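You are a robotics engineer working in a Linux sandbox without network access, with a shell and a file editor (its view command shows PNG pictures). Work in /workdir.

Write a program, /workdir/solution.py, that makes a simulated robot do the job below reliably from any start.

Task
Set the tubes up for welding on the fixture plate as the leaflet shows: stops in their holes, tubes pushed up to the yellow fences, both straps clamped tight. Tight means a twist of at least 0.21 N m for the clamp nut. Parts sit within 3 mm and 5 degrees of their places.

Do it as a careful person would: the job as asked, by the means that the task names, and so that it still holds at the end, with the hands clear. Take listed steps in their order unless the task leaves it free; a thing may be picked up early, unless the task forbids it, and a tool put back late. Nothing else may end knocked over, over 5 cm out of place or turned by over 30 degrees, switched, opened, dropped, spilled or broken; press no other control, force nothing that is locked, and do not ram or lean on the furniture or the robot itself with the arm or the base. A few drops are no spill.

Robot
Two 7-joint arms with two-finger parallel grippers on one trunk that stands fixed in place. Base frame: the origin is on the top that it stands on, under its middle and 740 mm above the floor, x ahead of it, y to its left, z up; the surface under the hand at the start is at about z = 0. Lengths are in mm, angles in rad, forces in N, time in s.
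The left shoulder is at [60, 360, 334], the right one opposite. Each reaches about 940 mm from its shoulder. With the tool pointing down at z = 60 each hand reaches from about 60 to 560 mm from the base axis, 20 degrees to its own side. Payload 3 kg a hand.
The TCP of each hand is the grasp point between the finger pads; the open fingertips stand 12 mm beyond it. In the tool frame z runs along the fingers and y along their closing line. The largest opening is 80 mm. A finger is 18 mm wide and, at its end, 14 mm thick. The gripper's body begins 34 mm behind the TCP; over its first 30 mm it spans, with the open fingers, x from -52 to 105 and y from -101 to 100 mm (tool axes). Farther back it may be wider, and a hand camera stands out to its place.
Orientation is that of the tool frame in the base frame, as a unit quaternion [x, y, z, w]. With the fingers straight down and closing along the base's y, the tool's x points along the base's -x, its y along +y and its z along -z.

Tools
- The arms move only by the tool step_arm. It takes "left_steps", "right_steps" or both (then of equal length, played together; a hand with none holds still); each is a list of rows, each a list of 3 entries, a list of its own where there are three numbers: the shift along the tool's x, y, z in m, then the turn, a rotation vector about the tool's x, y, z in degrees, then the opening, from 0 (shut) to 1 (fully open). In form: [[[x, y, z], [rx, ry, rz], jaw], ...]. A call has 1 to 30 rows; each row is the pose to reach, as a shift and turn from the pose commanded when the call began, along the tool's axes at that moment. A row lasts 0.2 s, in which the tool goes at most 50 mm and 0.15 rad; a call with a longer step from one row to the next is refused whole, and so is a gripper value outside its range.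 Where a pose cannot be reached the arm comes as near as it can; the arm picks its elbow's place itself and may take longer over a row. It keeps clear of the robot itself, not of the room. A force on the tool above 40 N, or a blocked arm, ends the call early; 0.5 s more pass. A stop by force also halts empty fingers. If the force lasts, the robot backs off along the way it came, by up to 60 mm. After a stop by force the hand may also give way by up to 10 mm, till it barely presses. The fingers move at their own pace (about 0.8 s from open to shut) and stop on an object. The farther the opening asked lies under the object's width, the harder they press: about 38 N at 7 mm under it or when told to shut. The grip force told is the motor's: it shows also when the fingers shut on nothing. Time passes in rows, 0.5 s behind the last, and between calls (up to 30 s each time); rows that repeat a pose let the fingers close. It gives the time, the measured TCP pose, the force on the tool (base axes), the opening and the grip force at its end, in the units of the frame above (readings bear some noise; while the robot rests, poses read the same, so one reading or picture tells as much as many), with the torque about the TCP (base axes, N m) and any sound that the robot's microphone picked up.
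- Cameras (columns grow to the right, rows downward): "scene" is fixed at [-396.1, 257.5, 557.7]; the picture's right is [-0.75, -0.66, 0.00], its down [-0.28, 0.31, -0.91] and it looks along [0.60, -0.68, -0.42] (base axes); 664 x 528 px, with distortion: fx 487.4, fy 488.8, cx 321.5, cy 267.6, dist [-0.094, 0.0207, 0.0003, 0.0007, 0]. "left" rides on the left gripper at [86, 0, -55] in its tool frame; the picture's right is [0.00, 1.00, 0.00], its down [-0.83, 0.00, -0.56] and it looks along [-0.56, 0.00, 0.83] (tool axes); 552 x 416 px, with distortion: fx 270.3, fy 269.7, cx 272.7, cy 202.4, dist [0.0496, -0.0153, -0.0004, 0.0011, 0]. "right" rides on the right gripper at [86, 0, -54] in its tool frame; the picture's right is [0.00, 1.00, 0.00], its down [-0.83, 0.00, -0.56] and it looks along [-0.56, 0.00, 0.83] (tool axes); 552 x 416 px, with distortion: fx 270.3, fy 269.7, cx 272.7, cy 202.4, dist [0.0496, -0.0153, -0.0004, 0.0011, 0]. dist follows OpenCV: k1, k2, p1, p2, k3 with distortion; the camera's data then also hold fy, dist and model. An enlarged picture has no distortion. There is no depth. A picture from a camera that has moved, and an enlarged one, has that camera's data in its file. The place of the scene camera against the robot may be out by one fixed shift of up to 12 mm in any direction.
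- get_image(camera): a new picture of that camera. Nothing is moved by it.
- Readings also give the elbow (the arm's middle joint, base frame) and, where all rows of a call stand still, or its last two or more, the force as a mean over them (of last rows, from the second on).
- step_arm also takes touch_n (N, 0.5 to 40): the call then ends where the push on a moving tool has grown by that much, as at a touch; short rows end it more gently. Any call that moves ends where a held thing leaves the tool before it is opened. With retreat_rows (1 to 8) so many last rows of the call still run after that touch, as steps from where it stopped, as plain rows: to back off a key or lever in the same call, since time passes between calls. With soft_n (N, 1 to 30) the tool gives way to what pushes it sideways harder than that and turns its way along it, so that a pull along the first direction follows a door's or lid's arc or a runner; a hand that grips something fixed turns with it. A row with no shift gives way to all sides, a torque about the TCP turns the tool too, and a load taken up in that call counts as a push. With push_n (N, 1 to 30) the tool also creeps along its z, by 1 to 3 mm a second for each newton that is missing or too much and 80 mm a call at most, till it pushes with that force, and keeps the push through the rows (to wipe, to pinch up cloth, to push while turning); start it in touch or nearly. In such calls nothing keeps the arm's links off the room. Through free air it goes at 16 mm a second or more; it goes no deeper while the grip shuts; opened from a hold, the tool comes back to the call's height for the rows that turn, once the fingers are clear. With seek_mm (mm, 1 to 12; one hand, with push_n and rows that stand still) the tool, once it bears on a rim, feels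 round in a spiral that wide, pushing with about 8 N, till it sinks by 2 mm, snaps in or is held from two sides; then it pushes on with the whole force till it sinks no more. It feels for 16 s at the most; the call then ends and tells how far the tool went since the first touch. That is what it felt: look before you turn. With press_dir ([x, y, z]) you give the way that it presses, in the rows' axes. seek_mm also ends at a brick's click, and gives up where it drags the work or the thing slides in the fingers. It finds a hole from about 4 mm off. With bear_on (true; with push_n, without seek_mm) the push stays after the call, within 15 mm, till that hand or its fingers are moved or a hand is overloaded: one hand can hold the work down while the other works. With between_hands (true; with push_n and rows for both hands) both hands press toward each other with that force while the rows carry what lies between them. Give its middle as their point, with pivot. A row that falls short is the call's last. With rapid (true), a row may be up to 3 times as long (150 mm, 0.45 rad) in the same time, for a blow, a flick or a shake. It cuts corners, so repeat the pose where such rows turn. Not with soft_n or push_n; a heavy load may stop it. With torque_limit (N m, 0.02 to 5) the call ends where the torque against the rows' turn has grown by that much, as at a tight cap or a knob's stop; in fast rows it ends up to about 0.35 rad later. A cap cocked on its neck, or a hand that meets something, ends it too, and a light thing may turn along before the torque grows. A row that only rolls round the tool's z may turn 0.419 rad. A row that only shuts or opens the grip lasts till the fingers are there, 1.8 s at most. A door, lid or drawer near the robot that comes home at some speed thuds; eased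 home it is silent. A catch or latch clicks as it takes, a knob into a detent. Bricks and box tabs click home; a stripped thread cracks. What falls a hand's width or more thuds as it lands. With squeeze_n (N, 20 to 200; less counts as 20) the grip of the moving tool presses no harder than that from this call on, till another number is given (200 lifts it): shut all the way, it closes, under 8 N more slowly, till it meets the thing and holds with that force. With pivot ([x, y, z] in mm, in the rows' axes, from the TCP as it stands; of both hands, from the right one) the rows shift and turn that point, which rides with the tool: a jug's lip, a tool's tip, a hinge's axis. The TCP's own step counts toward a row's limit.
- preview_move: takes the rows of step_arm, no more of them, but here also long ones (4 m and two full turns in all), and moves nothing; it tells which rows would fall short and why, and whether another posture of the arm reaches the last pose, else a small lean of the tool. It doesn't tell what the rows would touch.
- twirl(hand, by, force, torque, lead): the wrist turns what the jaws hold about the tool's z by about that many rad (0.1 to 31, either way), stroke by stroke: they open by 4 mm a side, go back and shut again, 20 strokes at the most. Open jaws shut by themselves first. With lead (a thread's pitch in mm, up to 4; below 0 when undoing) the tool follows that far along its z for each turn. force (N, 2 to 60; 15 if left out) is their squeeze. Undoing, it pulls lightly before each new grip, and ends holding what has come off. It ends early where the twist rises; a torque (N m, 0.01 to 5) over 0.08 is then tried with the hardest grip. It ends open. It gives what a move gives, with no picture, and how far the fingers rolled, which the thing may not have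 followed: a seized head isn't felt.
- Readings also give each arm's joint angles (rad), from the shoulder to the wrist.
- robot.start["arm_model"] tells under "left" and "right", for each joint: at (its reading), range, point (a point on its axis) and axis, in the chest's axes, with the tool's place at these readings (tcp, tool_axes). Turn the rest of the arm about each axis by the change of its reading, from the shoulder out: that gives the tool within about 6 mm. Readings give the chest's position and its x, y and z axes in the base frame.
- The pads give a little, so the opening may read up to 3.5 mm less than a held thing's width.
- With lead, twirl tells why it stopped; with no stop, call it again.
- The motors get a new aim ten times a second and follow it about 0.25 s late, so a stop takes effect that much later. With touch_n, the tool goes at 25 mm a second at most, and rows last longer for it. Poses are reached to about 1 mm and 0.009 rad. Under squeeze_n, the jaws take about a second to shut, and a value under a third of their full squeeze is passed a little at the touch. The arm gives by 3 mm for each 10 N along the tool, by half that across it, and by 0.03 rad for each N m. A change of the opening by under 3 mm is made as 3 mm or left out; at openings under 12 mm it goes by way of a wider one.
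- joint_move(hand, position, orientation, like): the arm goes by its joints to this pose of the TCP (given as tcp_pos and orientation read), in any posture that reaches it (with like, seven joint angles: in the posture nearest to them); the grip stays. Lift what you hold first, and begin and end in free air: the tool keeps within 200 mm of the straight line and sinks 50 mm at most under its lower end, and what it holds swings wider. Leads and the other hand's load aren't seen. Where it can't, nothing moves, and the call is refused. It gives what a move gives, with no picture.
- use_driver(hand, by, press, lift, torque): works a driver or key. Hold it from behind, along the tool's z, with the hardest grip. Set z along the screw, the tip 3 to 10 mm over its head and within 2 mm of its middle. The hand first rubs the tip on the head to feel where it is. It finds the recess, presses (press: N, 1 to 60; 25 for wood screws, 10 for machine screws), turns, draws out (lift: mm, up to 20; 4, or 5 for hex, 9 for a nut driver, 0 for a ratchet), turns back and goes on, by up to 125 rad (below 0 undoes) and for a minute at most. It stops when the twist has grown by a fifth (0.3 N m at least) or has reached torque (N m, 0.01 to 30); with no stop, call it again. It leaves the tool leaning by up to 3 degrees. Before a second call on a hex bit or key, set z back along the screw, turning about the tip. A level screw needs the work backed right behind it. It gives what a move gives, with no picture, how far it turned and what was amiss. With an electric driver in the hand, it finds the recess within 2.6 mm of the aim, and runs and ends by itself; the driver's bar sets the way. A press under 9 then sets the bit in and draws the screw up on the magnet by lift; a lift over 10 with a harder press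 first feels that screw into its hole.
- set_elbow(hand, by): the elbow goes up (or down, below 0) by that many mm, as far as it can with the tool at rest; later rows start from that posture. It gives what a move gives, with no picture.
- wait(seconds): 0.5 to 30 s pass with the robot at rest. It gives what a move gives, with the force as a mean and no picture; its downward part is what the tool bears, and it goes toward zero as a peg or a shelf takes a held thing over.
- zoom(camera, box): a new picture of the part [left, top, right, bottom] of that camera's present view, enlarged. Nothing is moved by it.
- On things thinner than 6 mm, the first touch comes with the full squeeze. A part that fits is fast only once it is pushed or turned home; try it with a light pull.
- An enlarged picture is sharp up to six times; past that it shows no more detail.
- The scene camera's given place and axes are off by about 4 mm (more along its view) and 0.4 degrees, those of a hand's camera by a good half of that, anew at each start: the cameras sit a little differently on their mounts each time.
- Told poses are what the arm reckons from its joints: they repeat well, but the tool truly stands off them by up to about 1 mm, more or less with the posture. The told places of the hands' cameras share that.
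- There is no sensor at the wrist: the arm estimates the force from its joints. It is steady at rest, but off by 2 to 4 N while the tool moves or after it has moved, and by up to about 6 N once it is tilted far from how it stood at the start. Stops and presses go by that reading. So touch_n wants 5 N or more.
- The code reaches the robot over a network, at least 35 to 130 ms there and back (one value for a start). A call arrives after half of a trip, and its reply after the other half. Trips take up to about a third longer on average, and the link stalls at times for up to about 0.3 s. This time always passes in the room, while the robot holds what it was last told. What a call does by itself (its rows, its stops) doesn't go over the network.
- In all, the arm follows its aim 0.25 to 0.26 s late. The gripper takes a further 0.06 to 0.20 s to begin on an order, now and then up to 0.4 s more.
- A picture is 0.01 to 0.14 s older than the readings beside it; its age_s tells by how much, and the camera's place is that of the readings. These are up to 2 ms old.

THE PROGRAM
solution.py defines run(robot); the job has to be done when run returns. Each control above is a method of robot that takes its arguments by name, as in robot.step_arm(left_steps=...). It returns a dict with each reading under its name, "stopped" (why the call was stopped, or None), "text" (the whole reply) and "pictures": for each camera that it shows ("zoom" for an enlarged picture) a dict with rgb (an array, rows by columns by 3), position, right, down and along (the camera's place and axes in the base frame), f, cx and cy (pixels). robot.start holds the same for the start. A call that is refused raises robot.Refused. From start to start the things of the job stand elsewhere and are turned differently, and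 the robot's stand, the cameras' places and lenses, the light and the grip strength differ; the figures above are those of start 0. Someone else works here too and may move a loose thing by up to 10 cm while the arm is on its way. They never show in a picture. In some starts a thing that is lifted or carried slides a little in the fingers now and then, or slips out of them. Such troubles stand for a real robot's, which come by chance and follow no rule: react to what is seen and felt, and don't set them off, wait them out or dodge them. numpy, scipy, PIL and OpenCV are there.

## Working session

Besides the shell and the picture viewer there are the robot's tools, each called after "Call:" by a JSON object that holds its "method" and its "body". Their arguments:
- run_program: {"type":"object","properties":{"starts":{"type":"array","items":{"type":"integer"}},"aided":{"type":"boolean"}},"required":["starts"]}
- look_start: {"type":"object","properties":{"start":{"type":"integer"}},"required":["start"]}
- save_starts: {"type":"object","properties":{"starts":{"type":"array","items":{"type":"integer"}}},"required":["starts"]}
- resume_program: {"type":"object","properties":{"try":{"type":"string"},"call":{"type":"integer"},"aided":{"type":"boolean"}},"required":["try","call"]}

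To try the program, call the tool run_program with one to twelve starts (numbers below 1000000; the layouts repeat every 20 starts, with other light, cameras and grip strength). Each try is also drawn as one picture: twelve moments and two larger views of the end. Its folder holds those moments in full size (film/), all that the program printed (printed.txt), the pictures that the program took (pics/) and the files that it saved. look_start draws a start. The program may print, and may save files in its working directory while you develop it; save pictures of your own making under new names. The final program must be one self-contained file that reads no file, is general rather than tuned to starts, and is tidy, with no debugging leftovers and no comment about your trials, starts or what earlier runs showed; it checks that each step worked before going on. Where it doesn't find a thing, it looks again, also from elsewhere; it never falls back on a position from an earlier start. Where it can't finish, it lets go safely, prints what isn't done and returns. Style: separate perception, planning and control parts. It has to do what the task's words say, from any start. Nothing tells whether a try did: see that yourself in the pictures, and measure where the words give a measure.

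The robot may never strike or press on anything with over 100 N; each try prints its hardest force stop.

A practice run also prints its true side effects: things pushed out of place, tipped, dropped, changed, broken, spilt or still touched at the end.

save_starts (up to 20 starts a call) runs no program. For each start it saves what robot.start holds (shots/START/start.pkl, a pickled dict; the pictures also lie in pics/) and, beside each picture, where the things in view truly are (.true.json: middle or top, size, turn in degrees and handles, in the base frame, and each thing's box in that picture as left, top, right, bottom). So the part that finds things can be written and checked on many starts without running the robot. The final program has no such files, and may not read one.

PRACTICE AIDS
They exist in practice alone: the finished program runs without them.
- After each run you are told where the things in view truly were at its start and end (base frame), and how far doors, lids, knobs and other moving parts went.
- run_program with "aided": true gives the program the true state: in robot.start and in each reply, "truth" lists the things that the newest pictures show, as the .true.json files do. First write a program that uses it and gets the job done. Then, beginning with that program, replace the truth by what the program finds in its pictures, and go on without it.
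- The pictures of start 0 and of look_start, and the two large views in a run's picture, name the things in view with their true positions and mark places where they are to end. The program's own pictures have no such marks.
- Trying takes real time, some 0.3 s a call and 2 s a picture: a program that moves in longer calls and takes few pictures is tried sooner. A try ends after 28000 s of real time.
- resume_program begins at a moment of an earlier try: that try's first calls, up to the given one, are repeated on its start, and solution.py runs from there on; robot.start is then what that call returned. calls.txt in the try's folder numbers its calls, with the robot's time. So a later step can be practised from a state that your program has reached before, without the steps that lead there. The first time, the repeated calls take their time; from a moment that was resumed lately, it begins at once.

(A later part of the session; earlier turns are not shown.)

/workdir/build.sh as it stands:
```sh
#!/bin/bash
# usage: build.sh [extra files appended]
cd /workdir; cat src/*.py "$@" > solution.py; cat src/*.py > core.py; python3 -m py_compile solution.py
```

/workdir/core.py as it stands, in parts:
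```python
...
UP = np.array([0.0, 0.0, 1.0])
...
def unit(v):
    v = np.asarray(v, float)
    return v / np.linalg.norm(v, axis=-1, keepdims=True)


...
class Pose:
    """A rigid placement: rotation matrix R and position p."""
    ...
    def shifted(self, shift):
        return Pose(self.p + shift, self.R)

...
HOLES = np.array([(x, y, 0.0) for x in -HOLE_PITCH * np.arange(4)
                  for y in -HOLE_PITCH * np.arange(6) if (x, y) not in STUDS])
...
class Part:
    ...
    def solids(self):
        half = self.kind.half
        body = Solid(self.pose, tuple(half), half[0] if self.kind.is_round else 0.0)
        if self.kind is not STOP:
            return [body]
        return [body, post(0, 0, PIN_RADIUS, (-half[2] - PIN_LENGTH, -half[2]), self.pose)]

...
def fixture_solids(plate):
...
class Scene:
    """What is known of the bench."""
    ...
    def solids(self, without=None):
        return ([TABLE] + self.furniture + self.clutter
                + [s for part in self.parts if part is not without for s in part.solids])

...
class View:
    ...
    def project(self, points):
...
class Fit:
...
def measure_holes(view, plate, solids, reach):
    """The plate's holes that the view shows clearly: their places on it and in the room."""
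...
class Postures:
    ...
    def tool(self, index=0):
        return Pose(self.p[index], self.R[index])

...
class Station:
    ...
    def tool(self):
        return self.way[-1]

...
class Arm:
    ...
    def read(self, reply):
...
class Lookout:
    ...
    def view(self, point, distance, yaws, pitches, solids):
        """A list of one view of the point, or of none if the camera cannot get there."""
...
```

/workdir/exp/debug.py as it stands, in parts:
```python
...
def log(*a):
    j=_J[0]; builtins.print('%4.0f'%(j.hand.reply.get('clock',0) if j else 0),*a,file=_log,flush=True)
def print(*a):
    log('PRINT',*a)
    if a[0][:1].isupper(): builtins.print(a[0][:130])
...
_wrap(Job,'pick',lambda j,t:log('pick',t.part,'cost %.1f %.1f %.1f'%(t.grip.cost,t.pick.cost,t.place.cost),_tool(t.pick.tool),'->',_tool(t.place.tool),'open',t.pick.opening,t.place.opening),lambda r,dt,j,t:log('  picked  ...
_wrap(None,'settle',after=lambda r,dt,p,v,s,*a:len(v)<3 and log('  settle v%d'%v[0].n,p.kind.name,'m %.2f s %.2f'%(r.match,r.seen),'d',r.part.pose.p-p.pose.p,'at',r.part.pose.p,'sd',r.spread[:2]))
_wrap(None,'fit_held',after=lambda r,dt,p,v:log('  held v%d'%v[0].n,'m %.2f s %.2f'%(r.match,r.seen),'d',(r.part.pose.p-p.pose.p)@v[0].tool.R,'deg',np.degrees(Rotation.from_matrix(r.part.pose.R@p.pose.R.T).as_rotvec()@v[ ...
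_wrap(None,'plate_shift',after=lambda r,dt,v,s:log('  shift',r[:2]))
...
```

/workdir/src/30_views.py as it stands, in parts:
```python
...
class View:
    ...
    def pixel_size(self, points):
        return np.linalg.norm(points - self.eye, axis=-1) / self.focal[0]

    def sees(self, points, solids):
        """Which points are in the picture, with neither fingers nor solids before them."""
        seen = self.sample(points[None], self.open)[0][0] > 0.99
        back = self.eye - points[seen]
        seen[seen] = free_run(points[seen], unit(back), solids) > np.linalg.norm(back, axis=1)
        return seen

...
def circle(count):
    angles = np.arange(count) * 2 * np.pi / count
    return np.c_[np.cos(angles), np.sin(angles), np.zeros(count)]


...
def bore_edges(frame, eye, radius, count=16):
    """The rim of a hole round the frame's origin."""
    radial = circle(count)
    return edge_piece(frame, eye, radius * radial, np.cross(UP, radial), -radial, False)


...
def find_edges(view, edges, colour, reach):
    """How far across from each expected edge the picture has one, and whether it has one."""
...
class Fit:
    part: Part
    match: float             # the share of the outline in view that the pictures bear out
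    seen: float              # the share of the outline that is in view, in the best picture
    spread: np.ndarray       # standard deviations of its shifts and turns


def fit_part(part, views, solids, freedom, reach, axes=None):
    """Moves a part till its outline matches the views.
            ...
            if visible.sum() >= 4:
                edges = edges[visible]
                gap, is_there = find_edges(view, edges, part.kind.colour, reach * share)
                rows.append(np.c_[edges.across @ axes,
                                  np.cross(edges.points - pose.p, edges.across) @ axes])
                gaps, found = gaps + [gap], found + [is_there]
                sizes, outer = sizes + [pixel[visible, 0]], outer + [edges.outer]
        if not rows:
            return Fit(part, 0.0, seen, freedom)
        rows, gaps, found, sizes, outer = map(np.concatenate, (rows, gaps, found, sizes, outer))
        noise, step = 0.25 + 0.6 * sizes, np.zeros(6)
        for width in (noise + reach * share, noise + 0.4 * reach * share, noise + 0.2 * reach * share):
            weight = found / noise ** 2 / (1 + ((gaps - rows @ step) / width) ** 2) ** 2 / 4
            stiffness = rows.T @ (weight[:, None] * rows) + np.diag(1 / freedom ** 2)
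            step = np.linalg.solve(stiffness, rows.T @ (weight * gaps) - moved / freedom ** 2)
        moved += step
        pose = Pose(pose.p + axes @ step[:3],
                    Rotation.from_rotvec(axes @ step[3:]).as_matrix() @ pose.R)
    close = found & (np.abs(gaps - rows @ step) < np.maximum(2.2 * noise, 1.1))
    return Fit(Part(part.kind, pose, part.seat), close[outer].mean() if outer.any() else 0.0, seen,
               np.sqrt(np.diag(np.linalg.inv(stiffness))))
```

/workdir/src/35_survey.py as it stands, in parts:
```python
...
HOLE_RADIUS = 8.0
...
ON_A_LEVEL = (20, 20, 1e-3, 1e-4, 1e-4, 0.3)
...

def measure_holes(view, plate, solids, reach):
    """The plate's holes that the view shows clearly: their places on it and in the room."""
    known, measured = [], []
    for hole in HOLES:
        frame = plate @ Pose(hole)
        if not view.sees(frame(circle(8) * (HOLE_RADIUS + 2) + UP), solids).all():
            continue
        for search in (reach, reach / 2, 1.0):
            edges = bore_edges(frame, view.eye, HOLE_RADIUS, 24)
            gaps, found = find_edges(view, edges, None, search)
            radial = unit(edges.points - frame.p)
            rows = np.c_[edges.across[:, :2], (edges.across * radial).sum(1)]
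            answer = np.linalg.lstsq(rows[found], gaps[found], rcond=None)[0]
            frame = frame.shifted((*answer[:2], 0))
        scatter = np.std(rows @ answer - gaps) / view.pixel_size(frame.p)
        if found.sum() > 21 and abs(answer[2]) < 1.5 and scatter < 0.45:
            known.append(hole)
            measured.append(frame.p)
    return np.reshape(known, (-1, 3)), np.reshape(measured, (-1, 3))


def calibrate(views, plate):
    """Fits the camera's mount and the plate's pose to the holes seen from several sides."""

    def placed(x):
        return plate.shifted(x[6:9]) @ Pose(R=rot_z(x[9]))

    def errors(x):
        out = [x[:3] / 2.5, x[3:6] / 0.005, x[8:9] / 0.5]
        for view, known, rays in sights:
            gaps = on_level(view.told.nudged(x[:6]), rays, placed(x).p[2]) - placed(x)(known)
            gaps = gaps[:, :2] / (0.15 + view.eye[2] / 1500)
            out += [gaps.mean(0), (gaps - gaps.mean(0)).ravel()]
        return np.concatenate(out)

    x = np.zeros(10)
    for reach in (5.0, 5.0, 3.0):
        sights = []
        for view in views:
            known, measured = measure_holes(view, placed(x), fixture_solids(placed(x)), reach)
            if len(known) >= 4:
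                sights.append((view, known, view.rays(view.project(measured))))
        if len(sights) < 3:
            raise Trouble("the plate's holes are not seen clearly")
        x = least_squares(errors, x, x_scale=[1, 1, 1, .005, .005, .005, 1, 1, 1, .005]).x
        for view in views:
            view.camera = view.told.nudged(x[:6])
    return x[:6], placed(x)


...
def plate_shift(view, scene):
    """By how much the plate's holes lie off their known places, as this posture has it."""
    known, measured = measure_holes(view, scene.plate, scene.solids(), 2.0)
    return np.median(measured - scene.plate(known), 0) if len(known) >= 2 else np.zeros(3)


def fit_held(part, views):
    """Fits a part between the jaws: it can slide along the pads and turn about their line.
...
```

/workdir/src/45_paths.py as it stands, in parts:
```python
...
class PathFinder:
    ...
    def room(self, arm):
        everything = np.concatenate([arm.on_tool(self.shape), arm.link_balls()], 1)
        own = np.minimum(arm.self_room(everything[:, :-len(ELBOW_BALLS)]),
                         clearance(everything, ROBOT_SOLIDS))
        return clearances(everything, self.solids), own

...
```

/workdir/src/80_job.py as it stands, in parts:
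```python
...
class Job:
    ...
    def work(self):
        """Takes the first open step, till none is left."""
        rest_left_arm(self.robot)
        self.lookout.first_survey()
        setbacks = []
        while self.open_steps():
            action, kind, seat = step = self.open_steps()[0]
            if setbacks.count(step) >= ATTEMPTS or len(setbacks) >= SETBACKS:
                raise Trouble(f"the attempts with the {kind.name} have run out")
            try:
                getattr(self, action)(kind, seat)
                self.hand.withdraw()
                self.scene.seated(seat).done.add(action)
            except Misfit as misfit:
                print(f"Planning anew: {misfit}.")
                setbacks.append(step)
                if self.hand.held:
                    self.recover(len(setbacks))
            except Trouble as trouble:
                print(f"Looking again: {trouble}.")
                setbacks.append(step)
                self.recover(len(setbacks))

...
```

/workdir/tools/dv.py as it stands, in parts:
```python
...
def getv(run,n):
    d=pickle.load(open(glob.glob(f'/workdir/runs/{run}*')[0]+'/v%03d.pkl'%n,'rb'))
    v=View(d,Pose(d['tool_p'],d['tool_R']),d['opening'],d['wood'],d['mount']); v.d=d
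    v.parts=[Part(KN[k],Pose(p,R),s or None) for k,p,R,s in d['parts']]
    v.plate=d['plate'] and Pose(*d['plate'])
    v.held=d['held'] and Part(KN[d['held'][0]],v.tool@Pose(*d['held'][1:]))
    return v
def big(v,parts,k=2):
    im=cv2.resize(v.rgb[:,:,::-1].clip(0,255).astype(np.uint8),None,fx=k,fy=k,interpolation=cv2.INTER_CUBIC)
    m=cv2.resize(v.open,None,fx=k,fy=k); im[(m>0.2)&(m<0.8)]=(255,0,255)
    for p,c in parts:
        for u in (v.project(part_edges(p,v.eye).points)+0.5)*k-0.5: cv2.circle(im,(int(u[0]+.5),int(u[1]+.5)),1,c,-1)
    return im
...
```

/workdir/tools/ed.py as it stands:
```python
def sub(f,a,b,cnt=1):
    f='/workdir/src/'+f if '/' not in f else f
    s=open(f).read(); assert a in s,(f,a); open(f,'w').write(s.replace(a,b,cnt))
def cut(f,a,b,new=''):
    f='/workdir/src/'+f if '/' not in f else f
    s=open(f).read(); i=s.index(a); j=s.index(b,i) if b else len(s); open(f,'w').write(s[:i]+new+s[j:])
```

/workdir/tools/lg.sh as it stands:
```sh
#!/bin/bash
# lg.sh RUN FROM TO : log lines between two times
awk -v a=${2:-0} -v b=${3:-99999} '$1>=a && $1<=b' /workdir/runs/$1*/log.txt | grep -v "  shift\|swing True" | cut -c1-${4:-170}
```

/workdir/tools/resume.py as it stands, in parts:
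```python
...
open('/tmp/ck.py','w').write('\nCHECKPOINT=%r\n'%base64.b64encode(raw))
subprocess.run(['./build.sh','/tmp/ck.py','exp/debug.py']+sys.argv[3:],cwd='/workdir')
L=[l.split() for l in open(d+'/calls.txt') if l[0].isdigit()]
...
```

View /workdir/v/t.png

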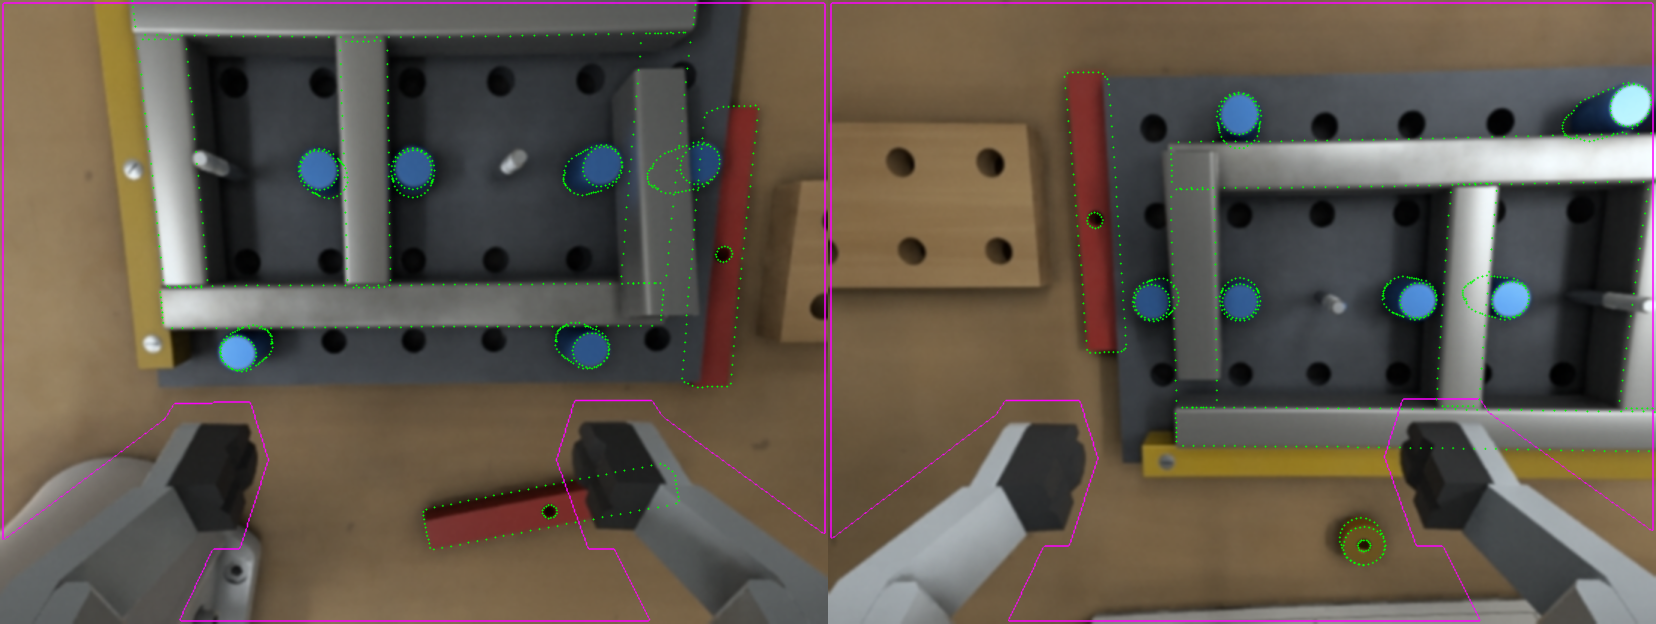

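```bash
cd /workdir; export OMP_NUM_THREADS=1 OPENBLAS_NUM_THREADS=1
grep "PRINT\|== put_in\|review" runs/029_start52/log.txt | cut -c1-110 | sed -n '8,46p' | awk '{printf "%s | ", $0}' | sed 's/  */ /g; s/Looking again: //g'; echo; grep -B3 -A1 "strap is not in" runs/029_start48/log.txt | cut -c1-150
```

```text
 310 == put_in stop [ -50. -200. 11.5] ck6 | 325 PRINT the stop is not in the fingers. | 346 review v36 True | 377 review v42 True | 377 == put_in stop [ -50. -200. 11.5] ck7 | 412 PRINT the stop is not in the fingers. | 433 review v49 True | 433 == put_in stop [ -50. -200. 11.5] ck8 | 471 == put_in stop [ -50. -250. 11.5] ck9 | 544 PRINT the stop does not go down into its place. | 586 review v62 True | 586 == put_in stop [ -50. -250. 11.5] ck10 | 624 == put_in long tube [ 25.5 -99.5 12.5] ck11 | 699 == put_in long tube [-123.5 -99.5 12.5] ck12 | 711 PRINT the long tube cannot be put in with this grip. | 770 review v77 True lo(-1.1,-1.5,0.0) | 770 == put_in long tube [-123.5 -99.5 12.5] ck13 | 884 == put_in short tube [-49. 25.5 12.5] ck14 | 894 PRINT the short tube at (435, -136) is no longer there. | 914 review v89 False lo(-0.3,-2.1,0.1) lo(-2.9,-1.9,0.2) | 914 == put_in stop [-150. 0. 11.5] ck15 | 1014 PRINT the stop cannot be put in with this grip. | 1055 review v102 True lo(-0.8,-1.9,0.1) lo(-3.1,-1.7,0.3) | 1055 == put_in stop [-150. 0. 11.5] ck16 | 1092 PRINT the stop cannot be put in with this grip. | 1128 review v111 True lo(-1.0,-2.2,0.0) lo(-3.3,-1.7,0.1) | 1128 == put_in stop [-150. 0. 11.5] ck17 | 1233 == put_in short tube [-49. 25.5 12.5] ck18 | 1265 == put_in short tube [-49. -75. 12.5] ck19 | 1276 PRINT the short tube is not in the fingers. | 1300 review v126 True lo(-1.1,-1.5,0.2) lo(-3.2,-1.8,0.2) sh(-0.3,-3.2,0.3) | 1300 == put_in short tube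 [-49. -75. 12.5] ck20 | 1341 == put_in short tube [ -49. -225. 12.5] ck21 | 1487 review v141 True lo(-0.2,-1.4,0.2) lo(-0.2,-0.8,0.3) sh(0.1,0.5,0.3) sh(0.1,-0.3,0.2) sh(-0.4,0.0,0.1) | 1487 == put_in strap [-50. 0. 31.] ck22 | 1516 == put_in strap [ -50. -150. 31.] ck23 | 1561 review v148 True lo(-0.2,-1.3,0.1) lo(-0.1,-0.8,0.3) sh(-0.0,-1.3,0.0) sh(0.2,-0.4,0.2) sh(-0.8,0.3,0.1 | 1561 == put_in nut [-50. 0. 43.] ck24 | 1750 == put_in nut [ -50. -150. 43.] ck25 | 
 840   settle v77 strap m 1.00 s 1.00 d [ 0.18 -0.42  0.  ] at [ 473.01 -713.1     6.09] sd [0.26 0.19]
 845   descend gap 0.1 off [-0.31  0.2 ] cmd [-0.29 -0.1  -0.01] deg 0.30 F [-0.1  0.6  0.5] 
 848   play False [ 473.7 -713.9   68.5] want [ 472.72 -713.21   69.09] F [-0.7 -0.8  0.1] in row 5 : the held thing left the tool
 848 PRINT Looking again: the strap is not in the fingers.
 879   review v83 True lo(-0.6,-0.9,0.5) lo(-0.4,-0.7,0.1) sh(0.6,-1.0,0.3) sh(0.3,0.2,0.1) sh(0.4,0.2,0.1) st(-1.0,-0.5,0.3)
```

```bash
cd /workdir; export OMP_NUM_THREADS=1 OPENBLAS_NUM_THREADS=1; tools/lg.sh 029_start52 800 915 150 | grep -v "descend\|held\|picked" | tail -14; cat > /tmp/c.py <<'E'
import sys; sys.path.insert(0,'/workdir/tools')
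from dv import *
def crop(v,P,r=60,k=3,parts=True):
    u=v.project(np.array(P,float)[None])[0].astype(int); im=big(v,[(p,(0,255,0)) for p in v.parts] if parts else [],k=k); im=cv2.copyMakeBorder(im,r*k,r*k,r*k,r*k,0); u=np.clip(u,0,(551,415))*k+r*k
    return im[u[1]-r*k:u[1]+r*k,u[0]-r*k:u[0]+r*k]
if __name__=='__main__':
    P=eval(sys.argv[2]); ims=[crop(getv(sys.argv[1],int(n)),P,45) for n in sys.argv[3:]]; cv2.imwrite('/workdir/v/t.png',np.hstack(ims))
E
cp /tmp/c.py tools/crop.py; python - <<'E'
import sys; sys.path.insert(0,'/workdir/tools')
from crop import *
a=[crop(getv('029_start52',n),(215,-465,35),45) for n in (82,140,141,147,148)]
b=[crop(getv('029_start48',n),(471,-690,10),67,2) for n in (78,79,80,81,83)]
cv2.imwrite('v/t.png',np.vstack([np.hstack(a)[:,:1340],np.hstack(b)]))
E
```

```text
 849   play True [ 270.9 -511.4   38.9] want [ 270.17 -510.27   38.89] F [-0.6 -6.6  0.4] 
 858   inspect v81 long tube [29.08 -0.43 -0.  ] deg 0.08
 858 shove the long tube at (270, -365) [-30.88  -0.06   0.  ] (306,-390,38.9 y90 p0) cost 2.5
 875   play True [ 264.5 -389.8   38.9] want [ 264.86 -390.12   38.89] F [ 0.  -0.3  2.8] 
 884   inspect v82 long tube [-2.72 -1.13  0.  ] deg -0.40
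 884 == put_in short tube [-49.   25.5  12.5] ck14
 884 pick the short tube at (435, -136) cost 3.4 0.2 2.9 (455,-149,28.9 y146 p0) -> (291,-241,54.4 y0 p0) open 41.0 41.0
 894   settle v83 short tube m 0.57 s 1.00 d [0.19 1.97 0.  ] at [ 435.39 -133.6    12.39] sd [0.37 0.32]
 894 PRINT Looking again: the short tube at (435, -136) is no longer there.
 914   review v89 False lo(-0.3,-2.1,0.1) lo(-2.9,-1.9,0.2)
 914 stock v89 47s [1, 0, 3, 2, 2] plate [ 364.73 -265.36   19.89] clutter []
 914 == put_in stop [-150.     0.    11.5] ck15
 914 freeing the stop at (193, -242) Transfer the stop at (193, -242) 6s
 914 pick the stop at (193, -242) cost 2.0 3.4 0.3 (193,-242,37.9 y-123 p0) -> (116,-624,17.9 y180 p0) open 30.0 40.0
```

View /workdir/v/t.png

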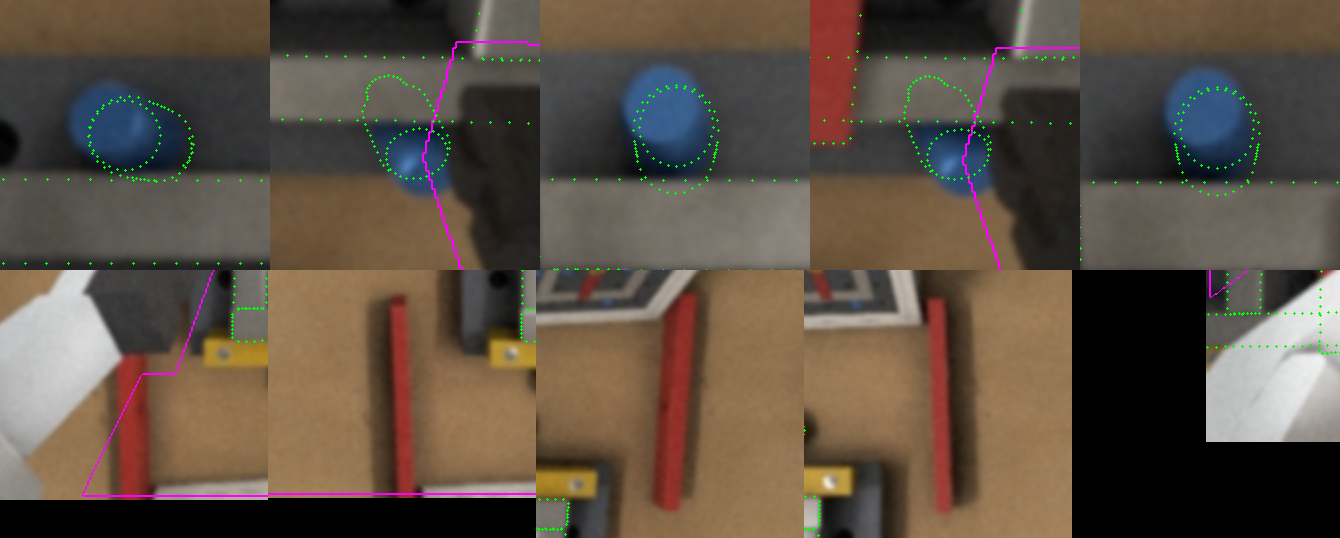

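```bash
cd /workdir
awk '$1>=645 && $1<=692' runs/029_start44/log.txt | grep shift | head -3; export OMP_NUM_THREADS=1; python - <<'E'
import sys; sys.path.insert(0,'/workdir/tools')
from dv import *
for n in (62,64,67):
    v=getv('029_start44',n); sc=Scene(v.plate,fixture_solids(v.plate),[],v.parts)
    for reach in (2.,4.):
        k,m=measure_holes(v,v.plate,sc.solids(),reach); print(n,reach,len(k),(m-v.plate(k))[:,:2].round(1).tolist()[:6])
    print(v.d['q'].round(2),v.tool.p.round())
E
```

```text
 650   shift [0. 0.]
 666   shift [0. 0.]
 690   shift [0. 0.]
62 2.0 1 [[-0.6, -0.9]]
62 4.0 1 [[-0.6, -0.9]]
[-0.9 -0.3  0.4  2.9  1.2  0.3  1.5] [ 370. -565.  184.]
64 2.0 1 [[-0.4, -1.0]]
64 4.0 1 [[-0.4, -1.0]]
[-0.8 -0.3  0.4  2.9  1.2  0.3  1.5] [ 371. -566.  184.]
67 2.0 5 [[1.6, 0.2], [1.4, -0.4], [1.4, -0.4], [1.3, -0.5], [1.0, -0.3]]
67 4.0 5 [[1.6, 0.2], [1.4, -0.4], [1.4, -0.4], [1.3, -0.5], [1.0, -0.3]]
[-0.3 -0.3 -1.1  2.8 -2.7 -0.5 -1.8] [ 221. -564.  184.]
```

```bash
cd /workdir; export OMP_NUM_THREADS=1 OPENBLAS_NUM_THREADS=1; python - <<'E'
exec(open('tools/ed.py').read())
sub('30_views.py',"    spread: np.ndarray       # standard deviations of its shifts and turns\n","    ends: float = 1.0        # as match, for the edges that fix a bar along its length\n")
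cut('30_views.py',"    close = found &",None,'''    close = found & (np.abs(gaps - rows @ step) < np.maximum(2.2 * noise, 1.1))
    lengthwise = close[np.abs(rows[:, :3] @ axes.T @ pose.R[:, 0]) > 0.3]
    return Fit(Part(part.kind, pose, part.seat), close[outer].mean() if outer.any() else 0.0, seen,
               lengthwise.mean() if len(lengthwise) > 3 and not part.kind.is_round else 1.0)
''')
sub('30_views.py',"return Fit(part, 0.0, seen, freedom)","return Fit(part, 0.0, seen)")
cut('35_survey.py',"def measure_holes","def calibrate",'''def measure_holes(view, plate, solids, reach, least=22):
    """The holes that show at least so many of 24 points of their rim.

    Returns their places on the plate and in the room.
    """
    known, measured = [], []
    for hole in HOLES:
        frame = plate @ Pose(hole)
        visible = view.sees(frame(circle(24) * (HOLE_RADIUS + 2) + UP), solids)
        if visible.sum() < least:
            continue
        for search in (reach, reach / 2, 1.0):
            edges = bore_edges(frame, view.eye, HOLE_RADIUS, 24)
            gaps, found = find_edges(view, edges, None, search)
            found &= visible
            rows = np.c_[edges.across[:, :2], (edges.across * unit(edges.points - frame.p)).sum(1)]
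            answer = np.linalg.lstsq(rows[found], gaps[found], rcond=None)[0]
            frame = frame.shifted((*answer[:2], 0))
        scatter = (rows @ answer - gaps)[found] / view.pixel_size(frame.p)
        if found.sum() >= least and abs(answer[2]) < 1.0 and scatter.std() < 0.45:
            known.append(hole)
            measured.append(frame.p)
    return np.reshape(known, (-1, 3)), np.reshape(measured, (-1, 3))


''')
sub('35_survey.py',"""scene.solids(), 2.0)
    return np.median(measured - scene.plate(known), 0) if len(known) >= 2 else np.zeros(3)""","""scene.solids(), 2.5, 15)
    return np.median(measured - scene.plate(known), 0) if len(known) else np.zeros(3)""")
s=open('exp/debug.py').read().replace(",'sd',r.spread[:2]))",",'e %.2f'%r.ends))").replace(",'sd',r.spread[[0,2]]))",",'e %.2f'%r.ends))"); open('exp/debug.py','w').write(s)
E
./build.sh exp/debug.py; cat > /tmp/st.py <<'E'
import sys; sys.path.insert(0,'/workdir/tools')
from dv import *
from collections import defaultdict
D=defaultdict(list)
for run in sys.argv[1:]:
    for line in open(f'/workdir/runs/029_start{run}/log.txt'):
        m=re.search(r'(settle|held|inspect) v(\d+) (\w+ tube|strap)?',line)
        if not m: continue
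        v=getv('029_start'+run,int(m[2]))
        if m[1]=='held' and not v.held.kind.is_round:
            f=fit_held(v.held,[v]); D['held '+v.held.kind.name].append((f.ends,f.match,run,m[2]))
        elif m[1]=='settle' and m[3]:
            p=min([p for p in v.parts if p.kind.name==m[3]],key=lambda p:np.linalg.norm(p.pose.p[:2]-v.tool.p[:2])); f=fit_part(p,[v],fixture_solids(v.plate)+[s for q in v.parts if q is not p for s in q.solids],ON_A_LEVEL,6.); D['hover '+m[3]].append((f.ends,f.match,run,m[2]))
        elif m[1]=='inspect':
            S=fixture_solids(v.plate)+[s for q in v.parts for s in q.solids]; k,me=measure_holes(v,v.plate,S,2.5,15); k2,m2=measure_holes(v,v.plate,S,2.5,22); e=me-v.plate(k)
            D['holes'].append((len(k),len(k2),np.abs(e-np.median(e,0)).max() if len(k) else 0,np.abs(np.median(e,0)-np.median(m2-v.plate(k2),0)).max() if len(k2)>2 else 0))
for k,L in D.items():
    if k=='holes': L=np.array(L); print(k,len(L),'min n',np.sort(L[:,0])[:8],np.sort(L[:,1])[:8],'spread',np.percentile(L[:,2],[50,90,100]),'diff',np.percentile(L[:,3],[50,90,100]))
    else: print(k,len(L),['%.2f/%.2f %s:%s'%x for x in sorted(L)[:7]])
E
(python /tmp/st.py 42 44 45 46 47 > /tmp/a.txt 2>&1 &); python /tmp/st.py 48 51 52 53 54; sleep 8; cat /tmp/a.txt
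```

```text
hover long tube 12 ['1.00/0.91 52:78', '1.00/0.92 52:70', '1.00/0.94 53:59', '1.00/0.94 48:52', '1.00/1.00 48:38', '1.00/1.00 48:47', '1.00/1.00 51:25']
held long tube 13 ['1.00/0.67 51:31', '1.00/0.76 48:39', '1.00/0.79 54:38', '1.00/0.81 48:48', '1.00/0.85 54:33', '1.00/0.89 52:66', '1.00/0.91 53:60']
holes 80 min n [2. 2. 3. 3. 4. 4. 4. 4.] [2. 2. 2. 2. 2. 2. 2. 2.] spread [0.3 0.7 0.9] diff [0.  0.1 0.3]
hover short tube 27 ['0.07/0.33 51:42', '1.00/0.57 52:83', '1.00/0.74 51:37', '1.00/0.96 51:35', '1.00/0.96 53:64', '1.00/0.98 48:65', '1.00/0.98 54:42']
held short tube 15 ['0.71/0.68 52:128', '0.86/1.00 54:43', '0.93/0.81 48:58', '0.93/0.93 52:119', '1.00/0.79 48:60', '1.00/0.82 52:134', '1.00/0.82 53:65']
hover strap 15 ['0.71/0.75 54:56', '0.86/0.73 51:109', '0.96/0.99 54:58', '1.00/1.00 48:61', '1.00/1.00 48:75', '1.00/1.00 48:77', '1.00/1.00 51:102']
held strap 13 ['0.29/0.79 51:112', '0.85/1.00 54:59', '0.89/1.00 53:84', '0.96/1.00 53:69', '1.00/1.00 48:62', '1.00/1.00 48:76', '1.00/1.00 51:110']
hover long tube 15 ['1.00/0.84 45:30', '1.00/0.98 44:25', '1.00/0.98 46:55', '1.00/0.99 42:38', '1.00/0.99 46:43', '1.00/0.99 47:62', '1.00/1.00 42:25']
held long tube 14 ['1.00/0.85 47:63', '1.00/0.88 47:58', '1.00/0.94 42:47', '1.00/0.94 42:31', '1.00/0.94 44:26', '1.00/0.94 44:31', '1.00/0.94 46:56']
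holes 91 min n [2. 3. 4. 4. 4. 4. 4. 4.] [1. 1. 1. 1. 1. 1. 1. 1.] spread [0.3 0.6 0.8] diff [0.  0.2 0.3]
hover short tube 29 ['0.00/0.55 44:181', '0.00/0.63 44:40', '0.00/0.72 44:41', '0.00/0.72 44:83', '0.50/0.45 44:147', '0.50/0.66 44:68', '0.50/0.68 44:121']
held short tube 23 ['0.00/0.00 44:173', '0.14/0.00 44:174', '0.71/0.77 44:36', '0.80/1.00 44:70', '0.86/0.81 44:42', '0.86/0.83 42:68', '0.86/0.86 44:195']
hover strap 15 ['0.47/0.53 46:73', '0.82/0.92 47:85', '1.00/1.00 42:80', '1.00/1.00 42:82', '1.00/1.00 42:83', '1.00/1.00 42:84', '1.00/1.00 45:39']
held strap 10 ['0.82/0.83 42:81', '0.96/1.00 47:72', '1.00/0.90 42:85', '1.00/0.94 45:56', '1.00/0.98 47:86', '1.00/1.00 45:40', '1.00/1.00 45:54']
```

```bash
cd /workdir; ls; wc -l src/*.py
```

```text
__pycache__
build.sh
core.py
data
data2
exp
kin1.py
lib0.py
mont.py
pics
runs
shots
solution.py
src
start0
tools
v
    16 src/00_head.py
   136 src/10_geometry.py
   176 src/20_things.py
   310 src/30_views.py
   387 src/35_survey.py
   145 src/40_arm_model.py
   205 src/45_paths.py
   384 src/50_handling.py
    86 src/60_control.py
   117 src/62_hand.py
   168 src/70_lookout.py
   353 src/80_job.py
  2483 total
```

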